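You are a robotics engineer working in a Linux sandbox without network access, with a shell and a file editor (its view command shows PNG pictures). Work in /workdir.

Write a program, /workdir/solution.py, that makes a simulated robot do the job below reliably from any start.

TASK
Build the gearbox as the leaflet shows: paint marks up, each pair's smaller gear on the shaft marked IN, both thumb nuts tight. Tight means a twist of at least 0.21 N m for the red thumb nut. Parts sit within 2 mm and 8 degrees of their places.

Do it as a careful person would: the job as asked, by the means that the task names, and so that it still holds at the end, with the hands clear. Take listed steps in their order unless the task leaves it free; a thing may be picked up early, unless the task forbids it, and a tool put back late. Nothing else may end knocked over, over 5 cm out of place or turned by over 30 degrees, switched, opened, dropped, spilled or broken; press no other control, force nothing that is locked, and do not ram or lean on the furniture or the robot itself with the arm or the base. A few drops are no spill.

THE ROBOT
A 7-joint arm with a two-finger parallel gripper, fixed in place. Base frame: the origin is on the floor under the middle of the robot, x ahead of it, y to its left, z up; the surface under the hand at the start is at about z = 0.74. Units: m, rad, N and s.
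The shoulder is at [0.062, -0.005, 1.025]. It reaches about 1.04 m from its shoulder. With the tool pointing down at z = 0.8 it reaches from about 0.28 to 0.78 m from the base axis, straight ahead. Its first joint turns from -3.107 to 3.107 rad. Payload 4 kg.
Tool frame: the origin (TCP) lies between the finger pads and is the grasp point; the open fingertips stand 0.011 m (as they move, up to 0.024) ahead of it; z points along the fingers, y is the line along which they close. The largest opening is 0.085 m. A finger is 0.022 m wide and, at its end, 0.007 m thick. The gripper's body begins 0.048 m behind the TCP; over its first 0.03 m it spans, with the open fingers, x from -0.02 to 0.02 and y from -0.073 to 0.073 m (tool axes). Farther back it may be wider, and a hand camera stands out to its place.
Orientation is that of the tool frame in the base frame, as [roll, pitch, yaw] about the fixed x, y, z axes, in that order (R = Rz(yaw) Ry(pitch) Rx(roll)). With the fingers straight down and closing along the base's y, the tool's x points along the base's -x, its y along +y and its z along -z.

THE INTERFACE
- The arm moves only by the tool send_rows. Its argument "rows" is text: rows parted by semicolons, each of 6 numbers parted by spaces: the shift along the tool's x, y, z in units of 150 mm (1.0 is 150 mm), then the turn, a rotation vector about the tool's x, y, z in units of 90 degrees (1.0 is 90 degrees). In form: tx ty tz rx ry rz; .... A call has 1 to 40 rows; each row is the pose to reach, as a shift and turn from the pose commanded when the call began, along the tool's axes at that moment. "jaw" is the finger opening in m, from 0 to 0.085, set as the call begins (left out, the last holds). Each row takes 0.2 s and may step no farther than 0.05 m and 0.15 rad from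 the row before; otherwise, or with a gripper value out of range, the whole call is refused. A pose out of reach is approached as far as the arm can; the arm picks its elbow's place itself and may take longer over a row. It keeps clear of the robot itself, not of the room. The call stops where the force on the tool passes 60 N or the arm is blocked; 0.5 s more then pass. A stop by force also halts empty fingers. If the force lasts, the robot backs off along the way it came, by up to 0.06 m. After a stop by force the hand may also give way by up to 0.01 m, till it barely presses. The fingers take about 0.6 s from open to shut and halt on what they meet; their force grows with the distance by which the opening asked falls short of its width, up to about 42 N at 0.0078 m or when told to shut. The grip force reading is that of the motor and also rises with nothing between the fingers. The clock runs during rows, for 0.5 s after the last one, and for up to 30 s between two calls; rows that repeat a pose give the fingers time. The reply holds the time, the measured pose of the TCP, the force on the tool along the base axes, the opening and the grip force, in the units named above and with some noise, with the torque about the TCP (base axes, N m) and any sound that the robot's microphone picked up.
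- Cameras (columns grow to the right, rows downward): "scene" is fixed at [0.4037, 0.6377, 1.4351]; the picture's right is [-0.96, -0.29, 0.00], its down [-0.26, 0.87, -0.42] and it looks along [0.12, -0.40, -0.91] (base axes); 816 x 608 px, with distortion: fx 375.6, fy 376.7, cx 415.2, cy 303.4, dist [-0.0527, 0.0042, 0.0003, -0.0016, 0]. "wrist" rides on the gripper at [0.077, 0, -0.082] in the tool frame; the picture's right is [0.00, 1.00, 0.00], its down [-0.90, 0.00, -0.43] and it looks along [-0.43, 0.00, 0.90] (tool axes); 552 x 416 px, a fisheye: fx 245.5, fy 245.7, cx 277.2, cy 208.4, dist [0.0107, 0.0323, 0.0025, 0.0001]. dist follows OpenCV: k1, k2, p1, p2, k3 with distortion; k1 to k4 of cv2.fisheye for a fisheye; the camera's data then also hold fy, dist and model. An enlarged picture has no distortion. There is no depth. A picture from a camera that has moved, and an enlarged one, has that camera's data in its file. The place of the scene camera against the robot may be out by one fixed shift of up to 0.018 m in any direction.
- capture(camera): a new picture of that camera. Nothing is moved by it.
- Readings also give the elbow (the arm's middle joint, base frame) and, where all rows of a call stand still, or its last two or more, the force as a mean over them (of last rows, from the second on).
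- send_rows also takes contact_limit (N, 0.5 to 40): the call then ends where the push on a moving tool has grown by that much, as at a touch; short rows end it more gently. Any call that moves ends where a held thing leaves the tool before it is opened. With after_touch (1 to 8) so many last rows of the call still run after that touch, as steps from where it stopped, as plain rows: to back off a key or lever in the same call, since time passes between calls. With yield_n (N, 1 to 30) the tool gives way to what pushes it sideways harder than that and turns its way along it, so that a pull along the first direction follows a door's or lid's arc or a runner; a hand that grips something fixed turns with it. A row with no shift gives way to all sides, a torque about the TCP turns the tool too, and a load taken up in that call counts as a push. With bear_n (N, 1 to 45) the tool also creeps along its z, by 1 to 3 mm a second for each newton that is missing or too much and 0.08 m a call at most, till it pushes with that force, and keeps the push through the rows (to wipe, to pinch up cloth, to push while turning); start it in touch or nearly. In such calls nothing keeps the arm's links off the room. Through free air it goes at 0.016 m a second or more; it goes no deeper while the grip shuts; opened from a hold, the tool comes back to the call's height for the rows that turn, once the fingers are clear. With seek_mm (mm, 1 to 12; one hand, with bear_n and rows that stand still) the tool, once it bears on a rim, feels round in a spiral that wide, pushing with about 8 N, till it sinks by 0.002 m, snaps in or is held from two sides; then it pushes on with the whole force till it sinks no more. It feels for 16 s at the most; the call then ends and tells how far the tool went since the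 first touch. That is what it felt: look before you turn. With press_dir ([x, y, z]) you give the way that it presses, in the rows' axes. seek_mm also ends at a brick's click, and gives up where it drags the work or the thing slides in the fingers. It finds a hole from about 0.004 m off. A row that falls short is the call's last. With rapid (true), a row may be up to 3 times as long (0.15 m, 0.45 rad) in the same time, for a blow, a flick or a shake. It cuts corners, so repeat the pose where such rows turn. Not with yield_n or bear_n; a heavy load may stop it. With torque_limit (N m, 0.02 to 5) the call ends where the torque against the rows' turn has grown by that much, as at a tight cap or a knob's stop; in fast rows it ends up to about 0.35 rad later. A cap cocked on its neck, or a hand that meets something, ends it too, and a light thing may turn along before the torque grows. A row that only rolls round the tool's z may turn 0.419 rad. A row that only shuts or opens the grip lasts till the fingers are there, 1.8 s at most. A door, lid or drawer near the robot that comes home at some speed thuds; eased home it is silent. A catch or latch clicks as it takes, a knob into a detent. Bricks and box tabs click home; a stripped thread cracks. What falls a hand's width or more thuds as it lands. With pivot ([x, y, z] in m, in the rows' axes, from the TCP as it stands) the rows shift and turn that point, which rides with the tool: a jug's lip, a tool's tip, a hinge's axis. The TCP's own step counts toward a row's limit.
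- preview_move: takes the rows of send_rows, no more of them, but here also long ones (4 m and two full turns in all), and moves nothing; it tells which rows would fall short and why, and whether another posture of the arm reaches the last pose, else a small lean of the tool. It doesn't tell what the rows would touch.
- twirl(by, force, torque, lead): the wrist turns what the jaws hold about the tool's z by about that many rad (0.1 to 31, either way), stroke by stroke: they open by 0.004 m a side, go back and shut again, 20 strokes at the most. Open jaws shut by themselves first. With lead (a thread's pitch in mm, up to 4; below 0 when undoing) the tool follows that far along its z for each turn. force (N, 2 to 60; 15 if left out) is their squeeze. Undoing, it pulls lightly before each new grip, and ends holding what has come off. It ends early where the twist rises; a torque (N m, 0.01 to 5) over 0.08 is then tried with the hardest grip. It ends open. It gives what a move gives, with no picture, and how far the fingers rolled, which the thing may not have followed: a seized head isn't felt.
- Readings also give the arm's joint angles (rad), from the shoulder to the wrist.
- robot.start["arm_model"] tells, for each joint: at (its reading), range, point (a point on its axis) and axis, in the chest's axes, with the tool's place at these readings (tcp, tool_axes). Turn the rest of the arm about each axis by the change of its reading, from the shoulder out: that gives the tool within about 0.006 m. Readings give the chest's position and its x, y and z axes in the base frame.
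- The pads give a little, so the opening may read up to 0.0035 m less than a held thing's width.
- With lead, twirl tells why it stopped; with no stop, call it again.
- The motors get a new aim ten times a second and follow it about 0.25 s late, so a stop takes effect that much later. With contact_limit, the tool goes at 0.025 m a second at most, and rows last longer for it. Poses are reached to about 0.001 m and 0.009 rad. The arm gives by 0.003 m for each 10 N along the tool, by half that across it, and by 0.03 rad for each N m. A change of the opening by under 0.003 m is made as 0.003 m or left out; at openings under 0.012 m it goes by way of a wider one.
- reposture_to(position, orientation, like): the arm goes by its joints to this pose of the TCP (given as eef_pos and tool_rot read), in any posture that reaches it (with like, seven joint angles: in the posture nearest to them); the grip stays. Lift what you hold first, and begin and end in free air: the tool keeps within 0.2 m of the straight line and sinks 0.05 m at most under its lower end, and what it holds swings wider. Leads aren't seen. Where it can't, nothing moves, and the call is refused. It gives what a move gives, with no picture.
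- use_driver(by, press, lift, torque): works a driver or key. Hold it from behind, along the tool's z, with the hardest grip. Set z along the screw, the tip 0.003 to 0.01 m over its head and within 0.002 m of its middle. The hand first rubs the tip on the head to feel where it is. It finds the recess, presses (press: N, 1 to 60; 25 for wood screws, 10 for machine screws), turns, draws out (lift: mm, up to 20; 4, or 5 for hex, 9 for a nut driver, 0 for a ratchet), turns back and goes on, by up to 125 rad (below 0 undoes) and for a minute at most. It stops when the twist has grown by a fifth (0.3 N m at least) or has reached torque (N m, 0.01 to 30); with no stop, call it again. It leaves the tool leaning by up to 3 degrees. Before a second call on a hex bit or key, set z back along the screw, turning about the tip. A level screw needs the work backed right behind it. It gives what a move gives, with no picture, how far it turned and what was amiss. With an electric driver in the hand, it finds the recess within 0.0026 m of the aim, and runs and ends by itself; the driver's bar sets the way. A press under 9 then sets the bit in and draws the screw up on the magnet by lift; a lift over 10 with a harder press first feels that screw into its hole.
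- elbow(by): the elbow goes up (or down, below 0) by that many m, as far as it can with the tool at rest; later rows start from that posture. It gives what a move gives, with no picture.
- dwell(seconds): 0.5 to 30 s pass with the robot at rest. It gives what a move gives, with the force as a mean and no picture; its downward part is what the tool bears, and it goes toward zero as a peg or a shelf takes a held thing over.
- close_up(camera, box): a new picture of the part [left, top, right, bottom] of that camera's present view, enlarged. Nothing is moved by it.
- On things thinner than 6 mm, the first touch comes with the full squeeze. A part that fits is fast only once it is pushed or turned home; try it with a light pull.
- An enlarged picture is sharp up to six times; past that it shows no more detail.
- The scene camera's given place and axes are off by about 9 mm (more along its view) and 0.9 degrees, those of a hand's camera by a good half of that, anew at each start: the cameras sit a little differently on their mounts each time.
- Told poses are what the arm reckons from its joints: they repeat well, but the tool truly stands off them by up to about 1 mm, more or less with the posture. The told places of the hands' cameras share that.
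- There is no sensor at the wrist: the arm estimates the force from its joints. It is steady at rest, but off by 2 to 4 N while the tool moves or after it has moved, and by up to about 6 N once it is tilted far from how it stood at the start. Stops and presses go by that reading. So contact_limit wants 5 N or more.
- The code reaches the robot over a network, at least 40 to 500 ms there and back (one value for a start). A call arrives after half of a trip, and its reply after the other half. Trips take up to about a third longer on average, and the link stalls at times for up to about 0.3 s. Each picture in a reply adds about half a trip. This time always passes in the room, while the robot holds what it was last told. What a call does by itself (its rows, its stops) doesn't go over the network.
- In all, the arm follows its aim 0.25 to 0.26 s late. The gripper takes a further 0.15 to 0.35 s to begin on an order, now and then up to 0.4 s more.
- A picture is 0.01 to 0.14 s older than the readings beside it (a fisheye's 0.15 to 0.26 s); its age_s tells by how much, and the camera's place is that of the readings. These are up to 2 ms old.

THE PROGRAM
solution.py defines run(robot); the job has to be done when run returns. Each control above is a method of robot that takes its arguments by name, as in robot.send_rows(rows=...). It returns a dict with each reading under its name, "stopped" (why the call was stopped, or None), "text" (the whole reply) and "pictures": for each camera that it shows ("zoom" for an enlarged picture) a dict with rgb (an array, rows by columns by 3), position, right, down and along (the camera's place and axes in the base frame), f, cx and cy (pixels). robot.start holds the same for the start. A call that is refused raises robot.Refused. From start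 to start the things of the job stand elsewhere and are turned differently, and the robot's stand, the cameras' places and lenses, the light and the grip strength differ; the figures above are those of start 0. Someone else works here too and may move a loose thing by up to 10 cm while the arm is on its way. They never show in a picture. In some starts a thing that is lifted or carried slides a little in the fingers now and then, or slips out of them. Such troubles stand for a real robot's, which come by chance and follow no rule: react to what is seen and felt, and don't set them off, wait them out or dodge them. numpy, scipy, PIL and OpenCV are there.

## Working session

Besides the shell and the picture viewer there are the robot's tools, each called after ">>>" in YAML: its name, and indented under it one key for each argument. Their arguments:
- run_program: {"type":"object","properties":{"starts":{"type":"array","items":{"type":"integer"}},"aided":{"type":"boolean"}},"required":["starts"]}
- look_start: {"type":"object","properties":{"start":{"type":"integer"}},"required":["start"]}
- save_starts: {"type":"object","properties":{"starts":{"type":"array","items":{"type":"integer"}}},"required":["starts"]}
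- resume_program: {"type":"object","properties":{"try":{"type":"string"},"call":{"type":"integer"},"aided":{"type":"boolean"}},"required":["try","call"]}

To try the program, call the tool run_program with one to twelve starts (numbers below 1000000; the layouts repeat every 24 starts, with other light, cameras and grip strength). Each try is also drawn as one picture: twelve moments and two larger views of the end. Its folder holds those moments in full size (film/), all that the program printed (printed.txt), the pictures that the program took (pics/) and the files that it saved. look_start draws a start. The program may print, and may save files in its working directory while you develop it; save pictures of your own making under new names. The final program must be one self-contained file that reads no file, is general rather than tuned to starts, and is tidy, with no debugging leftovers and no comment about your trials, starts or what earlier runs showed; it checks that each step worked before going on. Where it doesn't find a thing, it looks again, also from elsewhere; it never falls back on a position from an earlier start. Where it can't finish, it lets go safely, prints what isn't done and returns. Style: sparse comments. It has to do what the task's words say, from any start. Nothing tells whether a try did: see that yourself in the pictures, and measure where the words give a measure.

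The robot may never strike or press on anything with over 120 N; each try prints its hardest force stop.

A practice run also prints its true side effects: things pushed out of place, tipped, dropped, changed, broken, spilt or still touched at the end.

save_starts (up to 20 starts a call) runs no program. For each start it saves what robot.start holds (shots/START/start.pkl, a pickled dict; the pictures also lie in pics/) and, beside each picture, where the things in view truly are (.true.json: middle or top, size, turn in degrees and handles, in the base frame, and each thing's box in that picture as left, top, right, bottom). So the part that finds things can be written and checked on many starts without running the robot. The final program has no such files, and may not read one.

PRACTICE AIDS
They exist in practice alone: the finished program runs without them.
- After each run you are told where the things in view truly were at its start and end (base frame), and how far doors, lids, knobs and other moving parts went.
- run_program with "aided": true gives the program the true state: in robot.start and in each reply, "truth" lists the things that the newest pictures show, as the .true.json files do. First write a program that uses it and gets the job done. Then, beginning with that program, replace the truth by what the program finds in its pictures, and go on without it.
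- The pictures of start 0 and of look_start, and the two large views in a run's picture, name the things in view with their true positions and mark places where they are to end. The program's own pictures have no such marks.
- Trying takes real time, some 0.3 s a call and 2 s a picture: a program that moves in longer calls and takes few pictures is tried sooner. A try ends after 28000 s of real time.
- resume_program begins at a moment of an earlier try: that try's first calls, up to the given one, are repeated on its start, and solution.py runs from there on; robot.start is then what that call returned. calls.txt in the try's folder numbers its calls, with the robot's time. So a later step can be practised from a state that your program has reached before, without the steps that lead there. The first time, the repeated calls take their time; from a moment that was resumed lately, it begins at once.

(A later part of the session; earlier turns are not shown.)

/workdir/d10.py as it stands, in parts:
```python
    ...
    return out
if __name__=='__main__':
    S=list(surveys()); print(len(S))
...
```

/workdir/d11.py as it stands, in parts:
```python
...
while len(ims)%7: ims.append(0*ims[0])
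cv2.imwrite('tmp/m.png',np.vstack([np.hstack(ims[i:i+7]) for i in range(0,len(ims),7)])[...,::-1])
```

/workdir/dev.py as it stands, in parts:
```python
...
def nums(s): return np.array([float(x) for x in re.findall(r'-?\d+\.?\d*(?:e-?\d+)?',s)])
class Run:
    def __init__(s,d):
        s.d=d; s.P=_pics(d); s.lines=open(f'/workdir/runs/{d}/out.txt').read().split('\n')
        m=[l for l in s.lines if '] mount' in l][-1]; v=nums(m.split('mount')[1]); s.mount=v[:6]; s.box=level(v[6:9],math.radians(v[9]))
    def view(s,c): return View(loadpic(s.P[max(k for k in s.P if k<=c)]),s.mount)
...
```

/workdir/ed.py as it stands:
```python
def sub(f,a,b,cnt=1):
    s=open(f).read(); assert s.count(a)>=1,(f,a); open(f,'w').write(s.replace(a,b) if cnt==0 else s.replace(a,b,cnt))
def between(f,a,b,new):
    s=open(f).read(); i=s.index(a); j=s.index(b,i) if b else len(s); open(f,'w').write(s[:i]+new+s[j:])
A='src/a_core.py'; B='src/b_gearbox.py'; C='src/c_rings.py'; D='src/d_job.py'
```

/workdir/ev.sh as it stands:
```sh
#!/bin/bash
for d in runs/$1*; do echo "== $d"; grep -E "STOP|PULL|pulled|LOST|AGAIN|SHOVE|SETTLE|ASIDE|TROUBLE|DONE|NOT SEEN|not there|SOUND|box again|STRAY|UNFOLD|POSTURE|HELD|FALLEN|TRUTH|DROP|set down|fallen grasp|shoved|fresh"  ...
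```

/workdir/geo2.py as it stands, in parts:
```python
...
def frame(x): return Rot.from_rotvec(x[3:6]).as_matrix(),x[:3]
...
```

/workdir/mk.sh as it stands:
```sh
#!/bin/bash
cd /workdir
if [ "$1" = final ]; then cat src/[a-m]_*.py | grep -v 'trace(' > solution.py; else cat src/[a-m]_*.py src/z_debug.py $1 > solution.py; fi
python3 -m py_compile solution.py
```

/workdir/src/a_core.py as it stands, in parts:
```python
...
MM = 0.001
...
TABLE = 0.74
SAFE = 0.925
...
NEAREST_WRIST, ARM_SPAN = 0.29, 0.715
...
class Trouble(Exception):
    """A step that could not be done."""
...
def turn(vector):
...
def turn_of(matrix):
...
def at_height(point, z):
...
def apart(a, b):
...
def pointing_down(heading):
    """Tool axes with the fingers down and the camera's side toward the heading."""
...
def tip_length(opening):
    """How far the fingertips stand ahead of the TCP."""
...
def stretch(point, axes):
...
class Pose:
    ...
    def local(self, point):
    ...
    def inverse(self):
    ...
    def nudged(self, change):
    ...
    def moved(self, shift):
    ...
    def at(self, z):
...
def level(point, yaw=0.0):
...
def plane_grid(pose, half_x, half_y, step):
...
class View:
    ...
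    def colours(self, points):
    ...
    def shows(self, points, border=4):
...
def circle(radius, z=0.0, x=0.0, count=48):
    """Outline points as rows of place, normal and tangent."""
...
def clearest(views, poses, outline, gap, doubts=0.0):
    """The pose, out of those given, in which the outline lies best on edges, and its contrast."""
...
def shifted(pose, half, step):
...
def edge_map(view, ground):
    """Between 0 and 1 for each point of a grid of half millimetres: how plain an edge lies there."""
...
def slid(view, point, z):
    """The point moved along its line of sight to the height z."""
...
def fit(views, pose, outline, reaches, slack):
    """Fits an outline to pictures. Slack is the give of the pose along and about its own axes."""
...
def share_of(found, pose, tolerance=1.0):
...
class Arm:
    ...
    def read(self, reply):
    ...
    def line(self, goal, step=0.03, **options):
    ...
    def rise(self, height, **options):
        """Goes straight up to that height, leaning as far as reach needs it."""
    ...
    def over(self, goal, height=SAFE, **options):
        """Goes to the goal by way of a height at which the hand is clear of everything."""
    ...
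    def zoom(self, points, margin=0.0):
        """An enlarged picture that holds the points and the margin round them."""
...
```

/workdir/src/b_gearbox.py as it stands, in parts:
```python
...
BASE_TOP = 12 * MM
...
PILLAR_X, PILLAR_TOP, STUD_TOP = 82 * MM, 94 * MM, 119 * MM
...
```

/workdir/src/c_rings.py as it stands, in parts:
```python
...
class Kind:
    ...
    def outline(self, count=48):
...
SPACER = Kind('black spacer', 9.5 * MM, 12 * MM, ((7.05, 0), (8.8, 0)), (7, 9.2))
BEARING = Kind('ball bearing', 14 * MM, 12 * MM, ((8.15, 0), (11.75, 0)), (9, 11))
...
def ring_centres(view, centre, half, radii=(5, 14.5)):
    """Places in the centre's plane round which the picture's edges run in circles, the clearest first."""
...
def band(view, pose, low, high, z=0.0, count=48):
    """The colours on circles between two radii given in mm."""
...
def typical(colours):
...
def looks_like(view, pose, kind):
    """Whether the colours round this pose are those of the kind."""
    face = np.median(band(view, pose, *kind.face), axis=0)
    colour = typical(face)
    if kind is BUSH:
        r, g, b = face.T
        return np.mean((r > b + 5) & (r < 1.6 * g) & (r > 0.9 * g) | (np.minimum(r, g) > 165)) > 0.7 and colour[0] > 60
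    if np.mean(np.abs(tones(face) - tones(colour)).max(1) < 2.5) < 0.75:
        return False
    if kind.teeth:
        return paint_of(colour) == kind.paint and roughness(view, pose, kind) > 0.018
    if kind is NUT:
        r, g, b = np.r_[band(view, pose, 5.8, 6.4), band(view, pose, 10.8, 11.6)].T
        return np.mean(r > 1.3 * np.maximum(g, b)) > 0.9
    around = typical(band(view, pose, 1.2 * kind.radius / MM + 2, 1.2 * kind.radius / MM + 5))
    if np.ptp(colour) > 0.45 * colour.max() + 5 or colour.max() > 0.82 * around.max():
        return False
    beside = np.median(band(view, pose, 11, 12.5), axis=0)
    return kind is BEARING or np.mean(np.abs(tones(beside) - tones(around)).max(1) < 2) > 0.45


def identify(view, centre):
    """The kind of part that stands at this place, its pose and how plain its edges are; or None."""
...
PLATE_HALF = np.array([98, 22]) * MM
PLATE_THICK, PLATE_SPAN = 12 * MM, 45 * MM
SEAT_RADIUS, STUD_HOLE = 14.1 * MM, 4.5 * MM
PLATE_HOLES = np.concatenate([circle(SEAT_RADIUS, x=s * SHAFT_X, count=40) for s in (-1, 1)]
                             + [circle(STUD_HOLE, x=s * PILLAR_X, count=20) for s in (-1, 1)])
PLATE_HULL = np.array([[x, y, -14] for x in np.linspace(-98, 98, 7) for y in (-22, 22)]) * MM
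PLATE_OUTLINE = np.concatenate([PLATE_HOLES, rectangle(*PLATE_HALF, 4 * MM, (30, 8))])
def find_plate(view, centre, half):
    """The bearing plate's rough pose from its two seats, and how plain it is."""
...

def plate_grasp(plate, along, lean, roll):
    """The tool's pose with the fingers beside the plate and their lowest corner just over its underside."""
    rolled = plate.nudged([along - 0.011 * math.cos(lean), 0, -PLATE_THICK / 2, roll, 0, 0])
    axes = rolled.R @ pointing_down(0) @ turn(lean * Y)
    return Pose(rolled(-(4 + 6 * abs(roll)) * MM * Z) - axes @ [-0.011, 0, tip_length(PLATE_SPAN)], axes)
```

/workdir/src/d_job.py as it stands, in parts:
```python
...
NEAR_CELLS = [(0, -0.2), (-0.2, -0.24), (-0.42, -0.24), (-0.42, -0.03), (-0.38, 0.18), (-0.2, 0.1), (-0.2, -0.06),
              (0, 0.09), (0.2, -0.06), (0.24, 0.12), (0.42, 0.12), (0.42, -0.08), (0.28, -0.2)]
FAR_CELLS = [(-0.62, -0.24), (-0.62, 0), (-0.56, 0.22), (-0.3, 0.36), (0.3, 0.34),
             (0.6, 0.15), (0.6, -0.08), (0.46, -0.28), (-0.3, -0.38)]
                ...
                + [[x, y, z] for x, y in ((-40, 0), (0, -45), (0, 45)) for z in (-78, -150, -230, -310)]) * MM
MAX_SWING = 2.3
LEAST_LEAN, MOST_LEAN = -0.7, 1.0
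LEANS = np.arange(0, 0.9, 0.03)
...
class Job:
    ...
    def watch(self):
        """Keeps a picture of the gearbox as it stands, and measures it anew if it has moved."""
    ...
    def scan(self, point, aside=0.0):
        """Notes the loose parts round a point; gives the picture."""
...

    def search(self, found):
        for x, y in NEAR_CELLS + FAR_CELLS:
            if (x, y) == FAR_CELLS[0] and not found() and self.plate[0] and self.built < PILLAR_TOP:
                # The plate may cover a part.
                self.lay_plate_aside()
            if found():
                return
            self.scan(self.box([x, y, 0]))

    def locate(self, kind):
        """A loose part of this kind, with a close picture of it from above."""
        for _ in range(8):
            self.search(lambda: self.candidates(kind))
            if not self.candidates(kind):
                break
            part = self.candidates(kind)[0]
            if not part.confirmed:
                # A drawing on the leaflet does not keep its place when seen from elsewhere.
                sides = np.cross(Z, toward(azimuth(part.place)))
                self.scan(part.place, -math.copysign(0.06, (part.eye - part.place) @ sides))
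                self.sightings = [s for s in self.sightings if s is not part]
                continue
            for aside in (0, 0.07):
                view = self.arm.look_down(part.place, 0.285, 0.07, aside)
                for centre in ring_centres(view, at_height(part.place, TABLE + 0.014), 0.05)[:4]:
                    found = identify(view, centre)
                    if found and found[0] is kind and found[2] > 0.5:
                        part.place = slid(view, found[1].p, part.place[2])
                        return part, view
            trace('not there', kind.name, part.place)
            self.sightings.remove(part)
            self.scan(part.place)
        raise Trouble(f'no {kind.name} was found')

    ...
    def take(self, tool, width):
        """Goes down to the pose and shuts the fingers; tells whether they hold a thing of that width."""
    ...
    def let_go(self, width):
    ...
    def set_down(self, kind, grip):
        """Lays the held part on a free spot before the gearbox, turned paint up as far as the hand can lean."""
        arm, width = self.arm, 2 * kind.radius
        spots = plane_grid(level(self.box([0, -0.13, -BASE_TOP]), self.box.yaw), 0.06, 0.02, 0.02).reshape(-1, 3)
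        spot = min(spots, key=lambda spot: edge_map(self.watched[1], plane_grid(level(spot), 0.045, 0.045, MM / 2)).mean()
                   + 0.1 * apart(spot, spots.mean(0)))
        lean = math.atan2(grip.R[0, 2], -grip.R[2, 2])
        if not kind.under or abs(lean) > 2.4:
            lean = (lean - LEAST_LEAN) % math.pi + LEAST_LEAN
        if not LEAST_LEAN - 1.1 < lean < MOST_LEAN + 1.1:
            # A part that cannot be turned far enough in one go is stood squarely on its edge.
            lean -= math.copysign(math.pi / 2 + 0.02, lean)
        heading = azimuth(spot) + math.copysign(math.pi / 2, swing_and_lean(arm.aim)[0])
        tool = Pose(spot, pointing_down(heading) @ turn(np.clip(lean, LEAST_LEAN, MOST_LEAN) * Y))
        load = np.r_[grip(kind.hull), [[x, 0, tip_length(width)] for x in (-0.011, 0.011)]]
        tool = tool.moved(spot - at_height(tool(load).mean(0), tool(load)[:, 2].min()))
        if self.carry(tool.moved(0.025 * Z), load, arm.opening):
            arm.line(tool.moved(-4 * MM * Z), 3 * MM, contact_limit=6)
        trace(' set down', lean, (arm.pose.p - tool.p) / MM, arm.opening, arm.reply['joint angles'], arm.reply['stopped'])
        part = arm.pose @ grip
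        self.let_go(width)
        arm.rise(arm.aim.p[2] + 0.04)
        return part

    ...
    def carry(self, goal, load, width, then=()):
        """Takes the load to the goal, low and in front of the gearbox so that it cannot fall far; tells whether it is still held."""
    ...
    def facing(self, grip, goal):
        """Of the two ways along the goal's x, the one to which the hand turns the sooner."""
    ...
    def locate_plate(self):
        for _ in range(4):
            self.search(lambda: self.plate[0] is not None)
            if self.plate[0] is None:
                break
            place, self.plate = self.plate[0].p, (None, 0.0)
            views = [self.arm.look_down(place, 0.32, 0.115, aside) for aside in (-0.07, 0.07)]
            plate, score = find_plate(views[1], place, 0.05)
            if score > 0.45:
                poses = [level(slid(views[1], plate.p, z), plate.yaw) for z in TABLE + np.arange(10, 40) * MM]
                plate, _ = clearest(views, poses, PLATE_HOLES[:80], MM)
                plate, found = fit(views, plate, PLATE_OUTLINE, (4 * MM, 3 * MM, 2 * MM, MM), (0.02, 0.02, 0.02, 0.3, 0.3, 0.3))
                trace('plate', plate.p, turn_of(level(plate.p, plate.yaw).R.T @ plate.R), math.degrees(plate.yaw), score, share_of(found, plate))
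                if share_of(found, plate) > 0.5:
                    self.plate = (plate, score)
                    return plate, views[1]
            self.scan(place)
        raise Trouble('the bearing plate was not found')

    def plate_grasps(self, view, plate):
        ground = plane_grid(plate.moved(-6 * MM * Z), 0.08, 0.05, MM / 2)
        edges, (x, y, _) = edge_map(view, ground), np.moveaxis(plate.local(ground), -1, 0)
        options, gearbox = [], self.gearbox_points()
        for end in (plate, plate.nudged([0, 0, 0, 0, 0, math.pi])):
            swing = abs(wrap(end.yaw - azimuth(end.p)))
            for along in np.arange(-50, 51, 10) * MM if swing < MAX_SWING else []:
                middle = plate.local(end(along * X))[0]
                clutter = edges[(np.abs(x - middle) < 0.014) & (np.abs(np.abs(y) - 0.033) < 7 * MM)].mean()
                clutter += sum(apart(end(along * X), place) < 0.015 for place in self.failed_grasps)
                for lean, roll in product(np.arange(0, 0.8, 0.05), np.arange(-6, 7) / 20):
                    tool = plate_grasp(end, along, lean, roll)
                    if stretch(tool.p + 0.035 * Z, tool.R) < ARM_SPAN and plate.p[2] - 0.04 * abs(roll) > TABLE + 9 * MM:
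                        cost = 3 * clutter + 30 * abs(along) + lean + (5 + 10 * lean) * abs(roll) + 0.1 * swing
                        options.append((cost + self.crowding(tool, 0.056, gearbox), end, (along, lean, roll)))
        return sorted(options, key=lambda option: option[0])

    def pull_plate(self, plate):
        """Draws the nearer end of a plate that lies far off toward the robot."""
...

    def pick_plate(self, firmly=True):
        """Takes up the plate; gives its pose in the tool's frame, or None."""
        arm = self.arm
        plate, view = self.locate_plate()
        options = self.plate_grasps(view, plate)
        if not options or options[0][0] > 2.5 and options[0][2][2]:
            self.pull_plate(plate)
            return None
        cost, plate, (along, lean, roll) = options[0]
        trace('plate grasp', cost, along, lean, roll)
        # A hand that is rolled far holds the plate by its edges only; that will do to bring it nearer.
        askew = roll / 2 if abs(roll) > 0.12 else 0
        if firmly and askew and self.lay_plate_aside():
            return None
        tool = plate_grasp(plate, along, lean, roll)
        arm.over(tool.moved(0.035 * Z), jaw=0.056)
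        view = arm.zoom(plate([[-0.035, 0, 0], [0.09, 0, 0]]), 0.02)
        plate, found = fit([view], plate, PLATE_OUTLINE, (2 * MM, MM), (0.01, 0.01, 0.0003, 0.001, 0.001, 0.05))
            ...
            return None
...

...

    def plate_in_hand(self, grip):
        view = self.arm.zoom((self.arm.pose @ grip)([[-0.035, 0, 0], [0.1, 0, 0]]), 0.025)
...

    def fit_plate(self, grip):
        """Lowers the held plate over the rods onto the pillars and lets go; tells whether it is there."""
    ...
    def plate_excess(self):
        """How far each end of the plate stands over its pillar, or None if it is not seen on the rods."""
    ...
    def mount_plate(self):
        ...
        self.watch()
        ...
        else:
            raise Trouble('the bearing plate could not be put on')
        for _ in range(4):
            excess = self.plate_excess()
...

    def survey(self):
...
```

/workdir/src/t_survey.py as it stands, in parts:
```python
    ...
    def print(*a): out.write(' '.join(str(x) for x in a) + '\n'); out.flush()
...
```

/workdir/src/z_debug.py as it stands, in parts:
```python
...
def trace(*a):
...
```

```bash
cd /workdir; ./ev.sh 036 | grep -vE "fresh [0-9]|POSTURE"; echo; tail -25 runs/036_start49/out.txt | cut -c1-170; grep -E "seen (ball|thumb)" runs/036_start49/out.txt; echo; tail -22 runs/036_start50/out.txt | cut -c1-200
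```

```text
== runs/036_start21
[169] STOP send_rows stopped in row 4: the held thing left the tool
[170] LOST small blue gear [0.2753 0.4045 0.794 ] [-296.6 -194.5   40.5] 0.03
[173]  fresh [0.3995]
[179] FALLEN small blue gear [0.2417 0.4106 0.758 ] 0.5751 [ 0.242   0.4136  0.7508 -0.0222 -0.0161  0.9996] [-323.  -216.7   -2.6]
[201] STOP send_rows stopped in row 5: the held thing left the tool
[202] LOST large blue gear [0.463  0.3747 0.8369] [-165.6  -56.8   83.4] 0.0381
[205]  fresh [0.3955 0.0705]
[211] FALLEN large blue gear [0.4449 0.4233 0.758 ] 0.597 [0.4473 0.4221 0.7512 0.022  0.0132 0.9997] [-213.6  -42.9   -2.3]
[229] AGAIN white gear
[233] not there white gear [0.2028 0.5378 0.754 ]
[235] UNFOLD [0.672, 0.49, -1.014, 1.482, 0.504, 1.215, -0.415]
[362] UNFOLD [1.206, 1.028, 1.052, 1.119, -0.499, 1.314, -1.337]
[431] DONE
== runs/036_start23
[62] AGAIN bronze bush
[66] not there bronze bush [ 0.6695 -0.0031  0.751 ]
[78] STOP send_rows stopped in row 7: the held thing left the tool
[79] LOST bronze bush [0.6389 0.1094 0.8634] [ 79.8 -82.9 110.6] 0.0091
[82]  fresh [0.537]
[88] FALLEN bronze bush [0.6474 0.0814 0.758 ] 0.7624 [ 0.6504  0.0751  0.7441 -0.0331  0.0138 -0.9994] [ 109.8 -103.2   -8.7]
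[166] STOP send_rows stopped in row 5: the held thing left the tool
[167] LOST small green gear [0.4627 0.2204 0.8364] [-127.5 -102.2   83.6] 0.026
[170]  fresh [0.3612]
[176] FALLEN small green gear [0.4064 0.25   0.758 ] 0.5917 [ 0.4082  0.2474  0.749  -0.0013 -0.0074  1.    ] [-187.2 -113.9   -3.8]
[244] UNFOLD [-0.009, 1.089, -1.028, 1.15, 0.894, 1.34, 1.564]
[340] UNFOLD [1.11, 0.946, 1.007, 1.428, -0.372, 0.833, -0.906]
[426] DONE
== runs/036_start48
[123] STOP send_rows stopped in row 5: the held thing left the tool
[124] LOST large yellow gear [0.4277 0.3089 0.8367] [-84.4 -80.8  84.1] 0.0445
[127]  fresh [0.2505]
[133] FALLEN large yellow gear [0.3907 0.3615 0.758 ] 0.5602 [ 0.3992  0.3579  0.7593 -0.1853  0.2375  0.9535] [-140.2  -70.8    6.8]
[133]  fallen grasp 4.142 70 0 0.063
[139]  set down 0.3034 [-0.1551  0.0228 -0.2391] 0.0535 [-0.154, 0.901, -0.698, 1.829, 0.396, 0.639, 1.405] stopped in row 10: the force on the tool changed by as much as
[143]  fresh [0.3307]
[147] UNFOLD [-0.993, 0.316, -1.138, 2.309, 0.358, 0.333, 0.113]
[152] FALLEN large yellow gear [0.4416 0.2114 0.758 ] 0.5962 [0.4445 0.2124 0.7468 0.0484 0.0043 0.9988] [  -0.  -130.5   -5.7]
[266] SETTLE black spacer
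[272] SETTLE black spacer
[320] STOP send_rows stopped in row 5: the held thing left the tool
[321] LOST ball bearing [0.6295 0.1486 0.8364] [168.5 -31.   83.8] 0.018
[324]  fresh [0.4501 0.3371 0.1573 0.149 ]
[330] FALLEN ball bearing [0.6763 0.1243 0.758 ] 0.7944 [ 0.6786  0.1247  0.7493 -0.037   0.0238  0.999 ] [218.5  -9.1  -3.2]
[357]  box again [-0.569  -0.4535  0.    ] -0.005115 0.7315 0.7551
[367] STOP send_rows stopped in row 5: the held thing left the tool
[368] LOST ball bearing [0.5864 0.0647 0.8   ] [ 205.6 -116.6   47.4] 0.0185
[371]  fresh [0.4324 0.3128 0.1471 0.0635]
[377] FALLEN ball bearing [0.6423 0.0183 0.758 ] 0.7538 [ 0.6437  0.0148  0.7494  0.0115 -0.0044  0.9999] [ 280.7 -104.9   -3.2]
[406]  HELD [ 1.2 -0.   1.8] [0. 0. 0.] 0.9062
[475] DONE
== runs/036_start49
[306] UNFOLD [1.059, 0.463, -1.065, 1.543, 0.49, 1.201, -0.419]
[327] TROUBLE no ball bearing was found
== runs/036_start50
[104] AGAIN small yellow gear
[108] not there small yellow gear [0.2046 0.3669 0.754 ]
[265] LOST plate [0.483  0.3    0.8802] 0.0356
[270] AGAIN plate
[313] UNFOLD [0.227, -0.675, -0.489, 2.185, -0.456, 1.492, 1.026]
[318] TROUBLE the bearing plate was not found
== runs/036_start51
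[209] STOP send_rows stopped in row 3: the held thing left the tool
[210] LOST white gear [0.4082 0.4612 0.7934] [-164.9  -54.5   40.8] 0.0332
[213]  fresh [0.3114 0.1   ]
[219] FALLEN white gear [0.4407 0.5043 0.758 ] 0.5528 [0.4445 0.5036 0.7506 0.0142 0.0093 0.9999] [-174.7    0.4   -2.1]
[393] DONE

[241]  seat black spacer [-0.5636  0.0482  0.5   ] 0.6292 [18.1 16.  16.5]
[243]  watch [0.0042 0.5777 0.    ] 0.0006945 0.8133
[247] plate [0.8549 0.1296 0.766 ] [ 0.0173 -0.1207  0.001 ] -135.8 0.7962 0.727
[247] plate grasp 0.909 0 0.5 0
[249]  refit [0.8549 0.1298 0.7654] 0.7755
[251]  down [ 0.0039 -0.2963 -0.431 ] None [-2.5 -1.4  1.3]
[252]  shut 0.0441 35.5 [-2.4 -1.7  0. ]
[252]  route [80, 120, 160, 160, 128, 96, 78, 113, 148, 183, 189, 191, 191, 191, 189, 186, 183, 178, 174, 162]
[254]  lowered [ 0.3111 -0.4047  0.6745] [-0.0014  0.004  -0.0008]  [-2.9  0.6  1.6]
[257]  plate seat [-0.7344  0.0172  0.8983] [-0.0155 -0.0042  0.0055] 0.9184
[259]  watch [-0.098   0.3487  0.    ] 0.0013 0.8133
[261] grasp ball bearing [ 0.7174 -0.0525  0.754 ] 0.09394 -30 0 0.037
[263]  fit [ 0.7173 -0.0522  0.7559] [ 0.0136  0.0256 -0.    ] 0.7812
[265]  down [ 0.2323 -0.4534  0.0608] None [-2.4  1.4  2. ]
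[266]  shut 0.0275 42.7 [-2.   0.   0.3]
[266]  route [55, 55, 55, 55, 75, 96, 96, 96, 132, 168, 168, 168, 162]
[267]  entered [ 0.4506  0.6018 -0.4435] [-1.5  0.5  1.2]
[268]  lowered [-0.1  0.4 -2.2] [ 0.2506  0.4018 -0.7435]  [-1.4  0.7  0.5]
[271]  seat ball bearing [-0.  -0.6  5. ] 0.8899 [19.2 16.3 15.5]
[273]  pressed -0.1657 [-3.1 -0.6  2.8] 0.0183 stopped in row 18: the force on the tool changed b
[276]  seat ball bearing [-0.3059 -0.2577 -1.    ] 0.9061 [21.4 18.4 17.8]
[278]  watch [-0.0404  0.4978  0.    ] 0.000465 0.8133
[306] UNFOLD [1.059, 0.463, -1.065, 1.543, 0.49, 1.201, -0.419]
[327] TROUBLE no ball bearing was found
[328] END
[43] seen thumb nut [ 0.7611 -0.0965  0.756 ] 0.9757 False
[43] seen thumb nut [ 0.879  -0.1442  0.756 ] 0.9738 False
[43] seen ball bearing [ 0.7179 -0.052   0.754 ] 0.9339 True

[242] grasp black spacer [ 0.7106 -0.0214  0.754 ] 0.1282 -35 0 0.028
[244]  fit [ 0.7107 -0.0212  0.7558] [ 0.0039  0.0029 -0.    ] 0.8021
[246]  down [-0.1942 -0.4513 -0.203 ] None [ 1.6 -0.9  1.6]
[247]  shut 0.0176 18.3 [ 1.5 -0.8  1.3]
[247]  route [55, 55, 55, 55, 55, 55, 75, 96, 96, 132, 169, 169, 169, 161]
[248]  entered [ 0.4543  0.178  -0.4942] [-0.8 -3.5  1.7]
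[249]  lowered [  0.1   0.4 -26.6] [ 0.3543  0.278  -1.0942]  [-0.2 -3.3  1.7]
[252]  seat black spacer [0.0482 0.5636 1.    ] 0.6415 [23.5 23.3 26.1]
[254]  watch [0.1779 0.0511 0.    ] 5.235e-05 0.8253
[258] plate [0.7496 0.1702 0.759 ] [ 0.0817  0.0078 -0.0003] -43.8 0.7098 0.5306
[258] plate grasp 0.2508 0 0 0
[260]  refit [0.7493 0.1698 0.756 ] 0.352
[262]  down [0.1551 0.311  0.1883] None [ 1.  -0.9  1.5]
[263]  shut 0.0448 21.1 [ 0.9 -0.1  1.5]
[263]  route [56, 60, 96, 132, 168, 168, 168, 168, 168, 168, 160]
[265]  lowered [ 0.5 -0.  10.5] [ 0.0036 -0.002   0.0026] stopped in row 8: the held thing left the tool; th [2.1 0.9 1.6]
[265] LOST plate [0.483  0.3    0.8802] 0.0356
[268]  plate seat [-0.2  0.1  8.4] [ 0.1313 -0.1523  0.0035] 0.352
[270] AGAIN plate
[313] UNFOLD [0.227, -0.675, -0.489, 2.185, -0.456, 1.492, 1.026]
[318] TROUBLE the bearing plate was not found
[319] END
```

```bash
cd /workdir && cat > d13.py <<'E'
from dev import *
run=Run('036_start49'); p=np.array([0.81,-0.063,0.756]); ims=[]
for c in sorted(run.P):
    if c<20: continue
    v=run.view(c)
    if v.shows(p+circle(30*MM)[:,0]).all() and v.eye.p[2]>1.0:
        im=v.colours(plane_grid(level(p),.04,.04,.0004)).astype(np.uint8).copy()
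        cs=ring_centres(v,p-2*MM*Z,.02)
        out=None
        if len(cs):
            pose,sc=clearest([v],shifted(level(cs[0]),2*MM,MM/2),BEARING.outline(24),.6*MM)
            out=(sc,typical(band(v,pose,9,11)),typical(band(v,pose,1.2*14+2,1.2*14+5)),looks_like(v,pose,BEARING),(identify(v,cs[0]) or [SPACER])[0].name)
        print(c,len(cs),out)
        cv2.putText(im,str(c),(3,15),0,.5,(255,0,255),1); ims.append(im)
while len(ims)%7: ims.append(0*ims[0])
cv2.imwrite('tmp/m.png',np.vstack([np.hstack(ims[i:i+7]) for i in range(0,len(ims),7)])[...,::-1])
E
python3 d13.py; cp tmp/m.png tmp/m1.png; python3 pc.py 3 460 036_start50 256 258 260 268 270 272
```

```text
41 1 (np.float32(0.94869715), array([129.2891, 120.8193, 120.7529], dtype=float32), array([ 92.9136, 101.2676, 133.8477], dtype=float32), False, 'bronze bush')
302 1 (np.float32(0.9416499), array([137.9653, 128.8921, 128.3984], dtype=float32), array([ 97.3931, 106.5225, 139.98  ], dtype=float32), False, 'bronze bush')
```

View /workdir/tmp/m1.png

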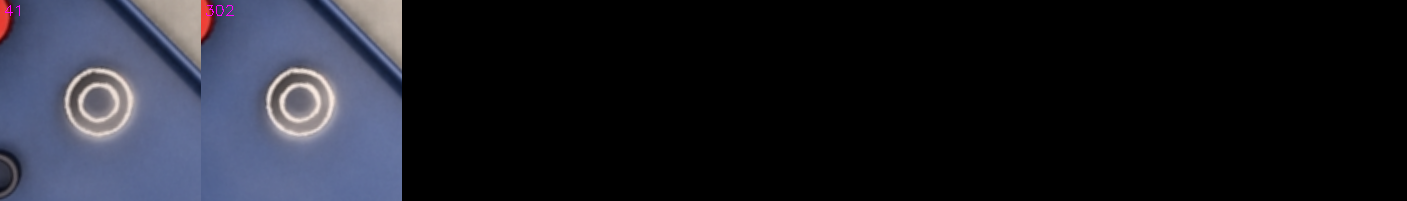

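View /workdir/tmp/m.png

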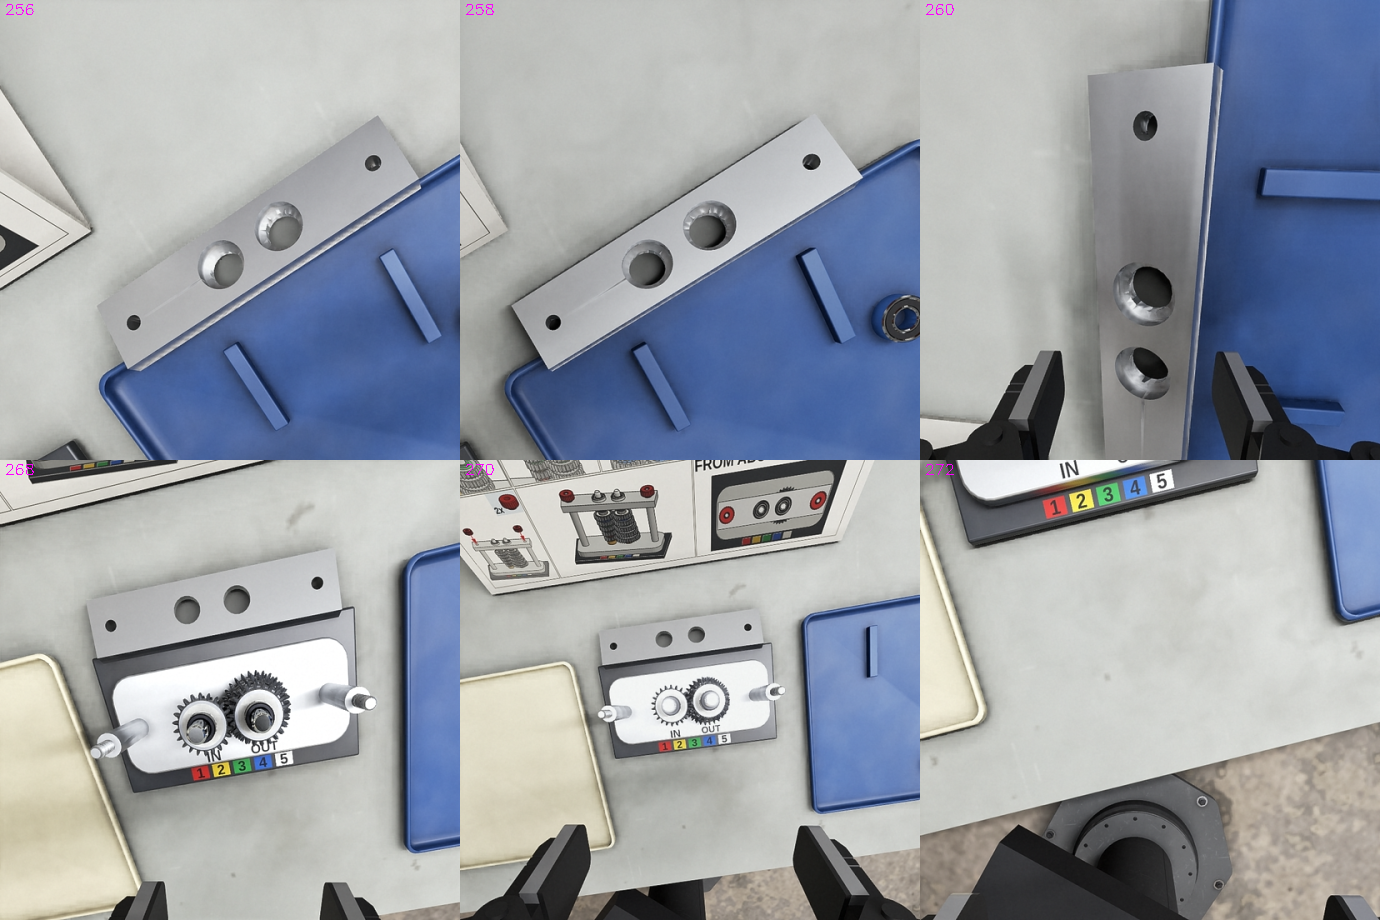

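```bash
cd /workdir && cat > d14.py <<'E'
from dev import *
from multiprocessing import Pool
def cases():
    for d in sorted(os.listdir('runs')):
        if d<'017' or d[:3] in ('020','021'): continue
        try: L=open(f'runs/{d}/out.txt').read()
        except: continue
        if '] mount' not in L: continue
        for m in list(re.finditer(r'^\[(\d+)\] plate \[(.*?)\] \[(.*?)\] (\S+) (\S+) (\S+)',L,re.M))[:2]:
            yield d,int(m[1]),nums(m[2]),float(m[6])
def one(a):
    d,c,p,share=a; r=Run(d); views=[r.view(c-2),r.view(c)]
    plate,score=find_plate(views[1],at_height(p,TABLE+.024),.05)
    if plate is None: return d,c,None
    poses = [level(slid(views[1], plate.p, z), plate.yaw) for z in TABLE + np.arange(10, 40) * MM]
    plate, _ = clearest(views, poses, PLATE_HOLES[:80], MM)
    out=[]
    for roll in (-.3,-.15,0,.15,.3):
        q,found=fit(views, plate.nudged([0,0,0,roll,0,0]), PLATE_OUTLINE, (4 * MM, 3 * MM, 2 * MM, MM), (0.02, 0.02, 0.02, 0.3, 0.3, 0.3))
        out.append((round(turn_of(level(q.p,q.yaw).R.T@q.R)[0],2),round(share_of(found,q),2)))
    return d,c,round(score,2),round(share,2),out
if __name__=='__main__':
    with Pool(2) as p:
        for r in p.map(one,list(cases()),1): print(str(r).replace('np.float64','').replace('np.float32',''))
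E
python3 d14.py | tr -d '()' | cut -c1-150
```

```text
'017_start5', 243, 0.98, 0.95, [0.0, 0.95, 0.0, 0.95, 0.0, 0.95, 0.0, 0.95, 0.0, 0.95]
'018_start25', 263, 0.77, 0.91, [-0.0, 0.92, -0.0, 0.91, -0.0, 0.91, -0.0, 0.91, -0.0, 0.91]
'018_start28', 348, 0.99, 0.84, [0.01, 0.83, 0.01, 0.84, 0.01, 0.84, 0.01, 0.83, 0.01, 0.83]
'022_start8', 219, 0.84, 0.9, [0.02, 0.91, 0.02, 0.91, 0.02, 0.91, 0.02, 0.91, 0.02, 0.91]
'022_start9', 224, 0.99, 0.78, [0.01, 0.78, 0.01, 0.78, 0.01, 0.79, 0.01, 0.79, 0.01, 0.78]
'025_start11', 306, 0.83, 0.92, [-0.02, 0.92, -0.02, 0.91, -0.02, 0.92, -0.02, 0.91, -0.02, 0.92]
'031_start7', 490, 0.84, 0.98, [-0.01, 0.98, -0.01, 0.98, -0.01, 0.98, -0.01, 0.98, -0.01, 0.98]
'033_start14', 91, 0.82, 0.84, [-0.07, 0.85, -0.07, 0.86, -0.07, 0.85, -0.07, 0.85, -0.07, 0.86]
'033_start14', 101, 0.81, 0.87, [0.07, 0.88, 0.07, 0.87, 0.07, 0.86, 0.07, 0.86, 0.07, 0.87]
'033_start15', 322, 0.96, 0.62, [0.06, 0.62, 0.06, 0.62, 0.06, 0.62, 0.06, 0.63, 0.06, 0.61]
'033_start16', 344, 0.97, 0.97, [0.0, 0.97, 0.0, 0.97, 0.0, 0.97, 0.0, 0.97, 0.0, 0.97]
'033_start17', 249, 0.81, 0.95, [0.02, 0.95, 0.02, 0.94, 0.02, 0.95, 0.02, 0.95, 0.02, 0.95]
'034_start14', 91, 0.82, 0.85, [-0.07, 0.85, -0.07, 0.84, -0.08, 0.84, -0.07, 0.85, -0.08, 0.85]
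'034_start14', 101, 0.81, 0.87, [0.08, 0.88, 0.08, 0.88, 0.08, 0.87, 0.08, 0.87, 0.08, 0.86]
'034_start16', 249, 0.98, 0.99, [-0.0, 0.98, -0.0, 0.98, -0.0, 0.98, -0.0, 0.99, -0.0, 0.98]
'034_start18', 250, 0.96, 0.8, [0.02, 0.81, 0.02, 0.8, 0.02, 0.8, 0.02, 0.8, 0.02, 0.8]
'034_start22', 307, 0.97, 0.96, [-0.02, 0.96, -0.02, 0.96, -0.02, 0.96, -0.02, 0.96, -0.02, 0.96]
'034_start22', 313, 0.97, 0.9, [-0.02, 0.9, -0.02, 0.89, -0.02, 0.89, -0.02, 0.9, -0.02, 0.9]
'035_start14', 91, 0.81, 0.86, [-0.07, 0.86, -0.07, 0.87, -0.07, 0.86, -0.07, 0.85, -0.07, 0.86]
'035_start14', 99, 0.81, 0.8, [-0.04, 0.8, -0.04, 0.81, -0.04, 0.82, -0.04, 0.81, -0.04, 0.81]
'035_start19', 259, 0.99, 0.88, [-0.0, 0.88, -0.0, 0.88, -0.0, 0.87, -0.0, 0.88, -0.0, 0.89]
'035_start19', 273, 0.88, 0.93, [0.0, 0.93, 0.0, 0.93, 0.0, 0.93, 0.0, 0.93, 0.0, 0.93]
'035_start20', 246, 0.99, 0.89, [-0.0, 0.89, -0.0, 0.89, -0.0, 0.89, -0.0, 0.89, -0.0, 0.89]
'035_start22', 295, 0.98, 0.86, [-0.02, 0.86, -0.02, 0.86, -0.02, 0.86, -0.02, 0.86, -0.02, 0.85]
'035_start22', 301, 0.98, 0.83, [-0.02, 0.83, -0.02, 0.83, -0.02, 0.83, -0.02, 0.83, -0.02, 0.83]
'036_start21', 302, 0.97, 1.0, [-0.01, 1.0, -0.01, 1.0, -0.01, 1.0, -0.01, 1.0, -0.01, 1.0]
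'036_start23', 297, 0.78, 0.99, [-0.03, 0.99, -0.03, 0.99, -0.03, 0.99, -0.03, 0.99, -0.03, 0.99]
'036_start48', 300, 0.97, 0.95, [-0.01, 0.95, -0.01, 0.95, -0.01, 0.95, -0.01, 0.95, -0.01, 0.95]
'036_start49', 247, 0.79, 0.73, [0.02, 0.72, 0.02, 0.73, 0.02, 0.73, 0.02, 0.73, 0.02, 0.73]
'036_start50', 258, 0.71, 0.53, [-0.36, 0.97, -0.36, 0.97, 0.08, 0.53, 0.08, 0.53, 0.08, 0.53]
'036_start51', 265, 0.96, 0.98, [0.0, 0.98, 0.0, 0.98, 0.0, 0.98, 0.0, 0.98, 0.0, 0.98]
```

```bash
cd /workdir && cat > p.py <<'E'
from ed import *
between(C,'def plate_grasp(plate, along, lean, roll):',None,'''def plate_grasp(plate, along, lean, roll):
    """The tool's pose with the fingers beside the plate, as low as the table allows, and how far both overlap it."""
    rolled = plate.nudged([along - 0.011 * math.cos(lean), 0, -PLATE_THICK / 2, roll, 0, 0])
    axes, depth = rolled.R @ pointing_down(0) @ turn(lean * Y), (4 + 6 * abs(roll)) * MM
    depth = min(depth, rolled.p[2] - 0.03 * abs(axes[2, 1]) - TABLE - MM)
    overlap = depth + PLATE_THICK / 2 - PLATE_HALF[1] * abs(roll)
    return Pose(rolled(-depth * Z) - axes @ [-0.011, 0, tip_length(PLATE_SPAN)], axes), overlap
''')
sub(C,'''    if np.ptp(colour) > 0.45 * colour.max() + 5 or colour.max() > 0.82 * around.max():
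        return False
''','''    lighter = np.r_[around, typical(band(view, pose, 12.4, 13.4))] if kind is BEARING else around
    if np.ptp(colour) > 0.45 * colour.max() + 5 or colour.max() > 0.82 * lighter.max():
        return False
''')
sub(C,'''def plate_grasp(plate''','''def fit_lying_plate(views, guess):
    """The pose of the plate, which may lean on something, and the share of its outline that is seen."""
    poses = [level(slid(views[-1], guess.p, z), guess.yaw) for z in TABLE + np.arange(10, 40) * MM]
    flat, _ = clearest(views, poses, PLATE_HOLES[:80], MM)
    fits = [fit(views, flat.nudged([0, 0, 0, roll, 0, 0]), PLATE_OUTLINE, (4 * MM, 3 * MM, 2 * MM, MM), (0.02,) * 3 + (0.3,) * 3)
            for roll in (-0.5, -0.25, 0, 0.25, 0.5)]
    return max(((plate, share_of(found, plate)) for plate, found in fits), key=lambda item: item[1])


def plate_grasp(plate''')
between(D,'''                poses = [level(slid(views[1], plate.p, z)''','''            self.scan(place)
        raise Trouble('the bearing plate was not found')''','''                plate, share = fit_lying_plate(views, plate)
                trace('plate', plate.p, turn_of(level(plate.p, plate.yaw).R.T @ plate.R), math.degrees(plate.yaw), score, share)
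                if share > 0.5:
                    self.plate = (plate, score)
                    return plate, views[1]
''')
sub(D,'''                    tool = plate_grasp(end, along, lean, roll)
                    if stretch(tool.p + 0.035 * Z, tool.R) < ARM_SPAN and plate.p[2] - 0.04 * abs(roll) > TABLE + 9 * MM:''','''                    tool, overlap = plate_grasp(end, along, lean, roll)
                    if stretch(tool.p + 0.035 * Z, tool.R) < ARM_SPAN and overlap > 4.5 * MM:''')
between(D,'    def pick_plate(self, firmly=True):','    def plate_in_hand','''    def pick_plate(self):
        """Takes up the plate; gives its pose in the tool's frame."""
        arm = self.arm
        for _ in range(8):
            plate, view = self.locate_plate()
            options = self.plate_grasps(view, plate)
            if not options or options[0][0] > 2.5 and options[0][2][2]:
                self.pull_plate(plate)
                continue
            cost, plate, (along, lean, roll) = options[0]
            trace('plate grasp', cost, along, lean, roll)
            arm.over(plate_grasp(plate, along, lean, roll)[0].nudged([0, 0, -0.01, 0, 0, 0]).moved(0.025 * Z), jaw=0.056)
            view = arm.zoom(plate([[-0.035, 0, 0], [0.09, 0, 0]]), 0.02)
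            plate, found = fit([view], plate, PLATE_OUTLINE, (2 * MM, MM), (0.01, 0.01, 0.0003, 0.001, 0.001, 0.05))
            trace(' refit', plate.p, share_of(found, plate))
            if share_of(found, plate) > 0.35 and self.take(plate_grasp(plate, along, lean, roll)[0], PLATE_SPAN):
                self.plate = (None, 0.0)
                askew = roll / 2 if arm.opening > SQUARELY_HELD else 0
                return Pose(arm.pose.local(plate.p) * [1, 0, 1], turn(-lean * Y) @ pointing_down(0) @ turn(-askew * X))
            self.failed_grasps.append(plate(along * X))
        raise Trouble('the bearing plate could not be taken up')

    def in_the_open(self, place):
        return apart(place, self.box(FORECOURT)) < 0.06

    def lay_plate_aside(self, grip):
        """Takes the held plate to a free place before the gearbox."""
        arm, middle = self.arm, self.box(FORECOURT + PLATE_THICK * Z)
        spots = [level(pose.p, self.box.yaw + more) for pose in shifted(level(middle, self.box.yaw), 0.03, 0.01) for more in (-0.2, 0, 0.2)]
        spot = min(spots, key=lambda spot: edge_map(self.surveyed[0][1], plane_grid(spot.at(TABLE), 0.11, 0.04, MM / 2)).mean()
                   + 0.1 * self.box.local(spot.p)[1])
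        tool = level(spot.p, self.facing(grip, spot)) @ grip.inverse()
        if self.carry(tool.moved(0.03 * Z), grip(PLATE_HULL), PLATE_SPAN):
            arm.line(tool.moved(-3 * MM * Z), 3 * MM, contact_limit=8)
        trace('PLATE ASIDE', self.box.local(spot.p) / MM, (arm.pose.p - tool.p) / MM, arm.opening)
        self.let_go(PLATE_SPAN)
        self.scan(arm.pose.p)

''')
sub(D,"arm.over(plate_grasp(plate, along, lean, roll)[0].nudged([0, 0, -0.01, 0, 0, 0]).moved(0.025 * Z), jaw=0.056)","arm.over(plate_grasp(plate, along, lean, roll)[0].moved(0.035 * Z), jaw=0.056)")
between(D,'''        for _ in range(8):
            grip = self.pick_plate()
''','''        else:
            raise Trouble('the bearing plate could not be put on')''','''        for _ in range(6):
            grip = self.pick_plate()
            if arm.opening > SQUARELY_HELD and not self.in_the_open(arm.pose.p):
                # A plate that is held by its edges only is laid down flat and taken anew.
                self.lay_plate_aside(grip)
                continue
            if self.fit_plate(grip):
                break
            place = arm.pose.p
            trace('LOST plate', place, arm.opening)
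            arm.rise(SAFE, jaw=0.056)
            if apart(place, self.box.p) < 0.07 and self.plate_excess() is not None:
                break
            self.scan(place)
''')
between(D,'    def search(self, found):','    def locate(self, kind):','''    def search(self, found):
        """Looks round the table from changing sides, and under the bearing plate, till a thing is found."""
        for aside, cells in ((0.09, NEAR_CELLS), (0, FAR_CELLS), (-0.09, NEAR_CELLS + FAR_CELLS)):
            for x, y in cells:
                if found():
                    return
                self.scan(self.box([x, y, 0]), aside)
            if not found() and self.plate[0] and not self.in_the_open(self.plate[0].p):
                self.lay_plate_aside(self.pick_plate())
                self.survey()
                self.watch()

''')
sub(C,"PLATE_THICK, PLATE_SPAN = 12 * MM, 45 * MM\n","PLATE_THICK, PLATE_SPAN, SQUARELY_HELD = 12 * MM, 45 * MM, 44.5 * MM\n")
sub(D,"MAX_SWING = 2.3\n","FORECOURT = np.array([0, -0.14, -BASE_TOP])\nMAX_SWING = 2.3\n")
sub(D,"level(self.box([0, -0.13, -BASE_TOP]), self.box.yaw), 0.06","level(self.box(FORECOURT + 0.01 * Y), self.box.yaw), 0.06")
E
python3 p.py && ./mk.sh && python3 d13.py && python3 d10.py | cut -c1-300; grep -n "self.plate\b" src/d_job.py
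```

```text
41 1 (np.float32(0.94869715), array([129.2891, 120.8193, 120.7529], dtype=float32), array([ 92.9136, 101.2676, 133.8477], dtype=float32), True, 'ball bearing')
302 1 (np.float32(0.9416499), array([137.9653, 128.8921, 128.3984], dtype=float32), array([ 97.3931, 106.5225, 139.98  ], dtype=float32), True, 'ball bearing')
40
ball bearing {'ball bearing': 12}
black spacer {'black spacer': 196}
bronze bush {'bronze bush': 168}
large blue gear {'large blue gear': 103}
large green gear {'large green gear': 71}
large red gear {'large red gear': 79}
large yellow gear {'large yellow gear': 74}
none {'ball bearing': 215, 'thumb nut': 129, 'black spacer': 3, 'bronze bush': 10}
small blue gear {'small blue gear': 97}
small green gear {'small green gear': 78}
small red gear {'small red gear': 98}
small yellow gear {'small yellow gear': 80}
white gear {'white gear': 167, None: 2}
weak [(('029_start6', 11, 'white gear'), 1, 2)]
35:        self.plate = (None, 0.0)
111:        if plate[1] > max(self.plate[1], 0.45):
112:            self.plate = plate
131:        plate = self.plate[0]
144:            if not found() and self.plate[0] and not self.in_the_open(self.plate[0].p):
391:        if self.plate[0]:
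392:            zones.append((0.047, (np.abs(self.plate[0].local(points)[:, :2]) < PLATE_HALF + 0.02).all(1)))
573:            self.search(lambda: self.plate[0] is not None)
574:            if self.plate[0] is None:
576:            place, self.plate = self.plate[0].p, (None, 0.0)
583:                    self.plate = (plate, score)
635:                self.plate = (None, 0.0)
735:        trace('plate', self.plate[0] and self.plate[0].p, self.plate[1])
```

```bash
cd /workdir && cat > p.py <<'E'
from ed import *
sub(D,"if not found() and self.plate[0] and not self.in_the_open(self.plate[0].p):","if not found() and self.built < PILLAR_TOP and self.plate[0] and not self.in_the_open(self.plate[0].p):")
E
python3 p.py && ./mk.sh
```

```text
(no output)
```

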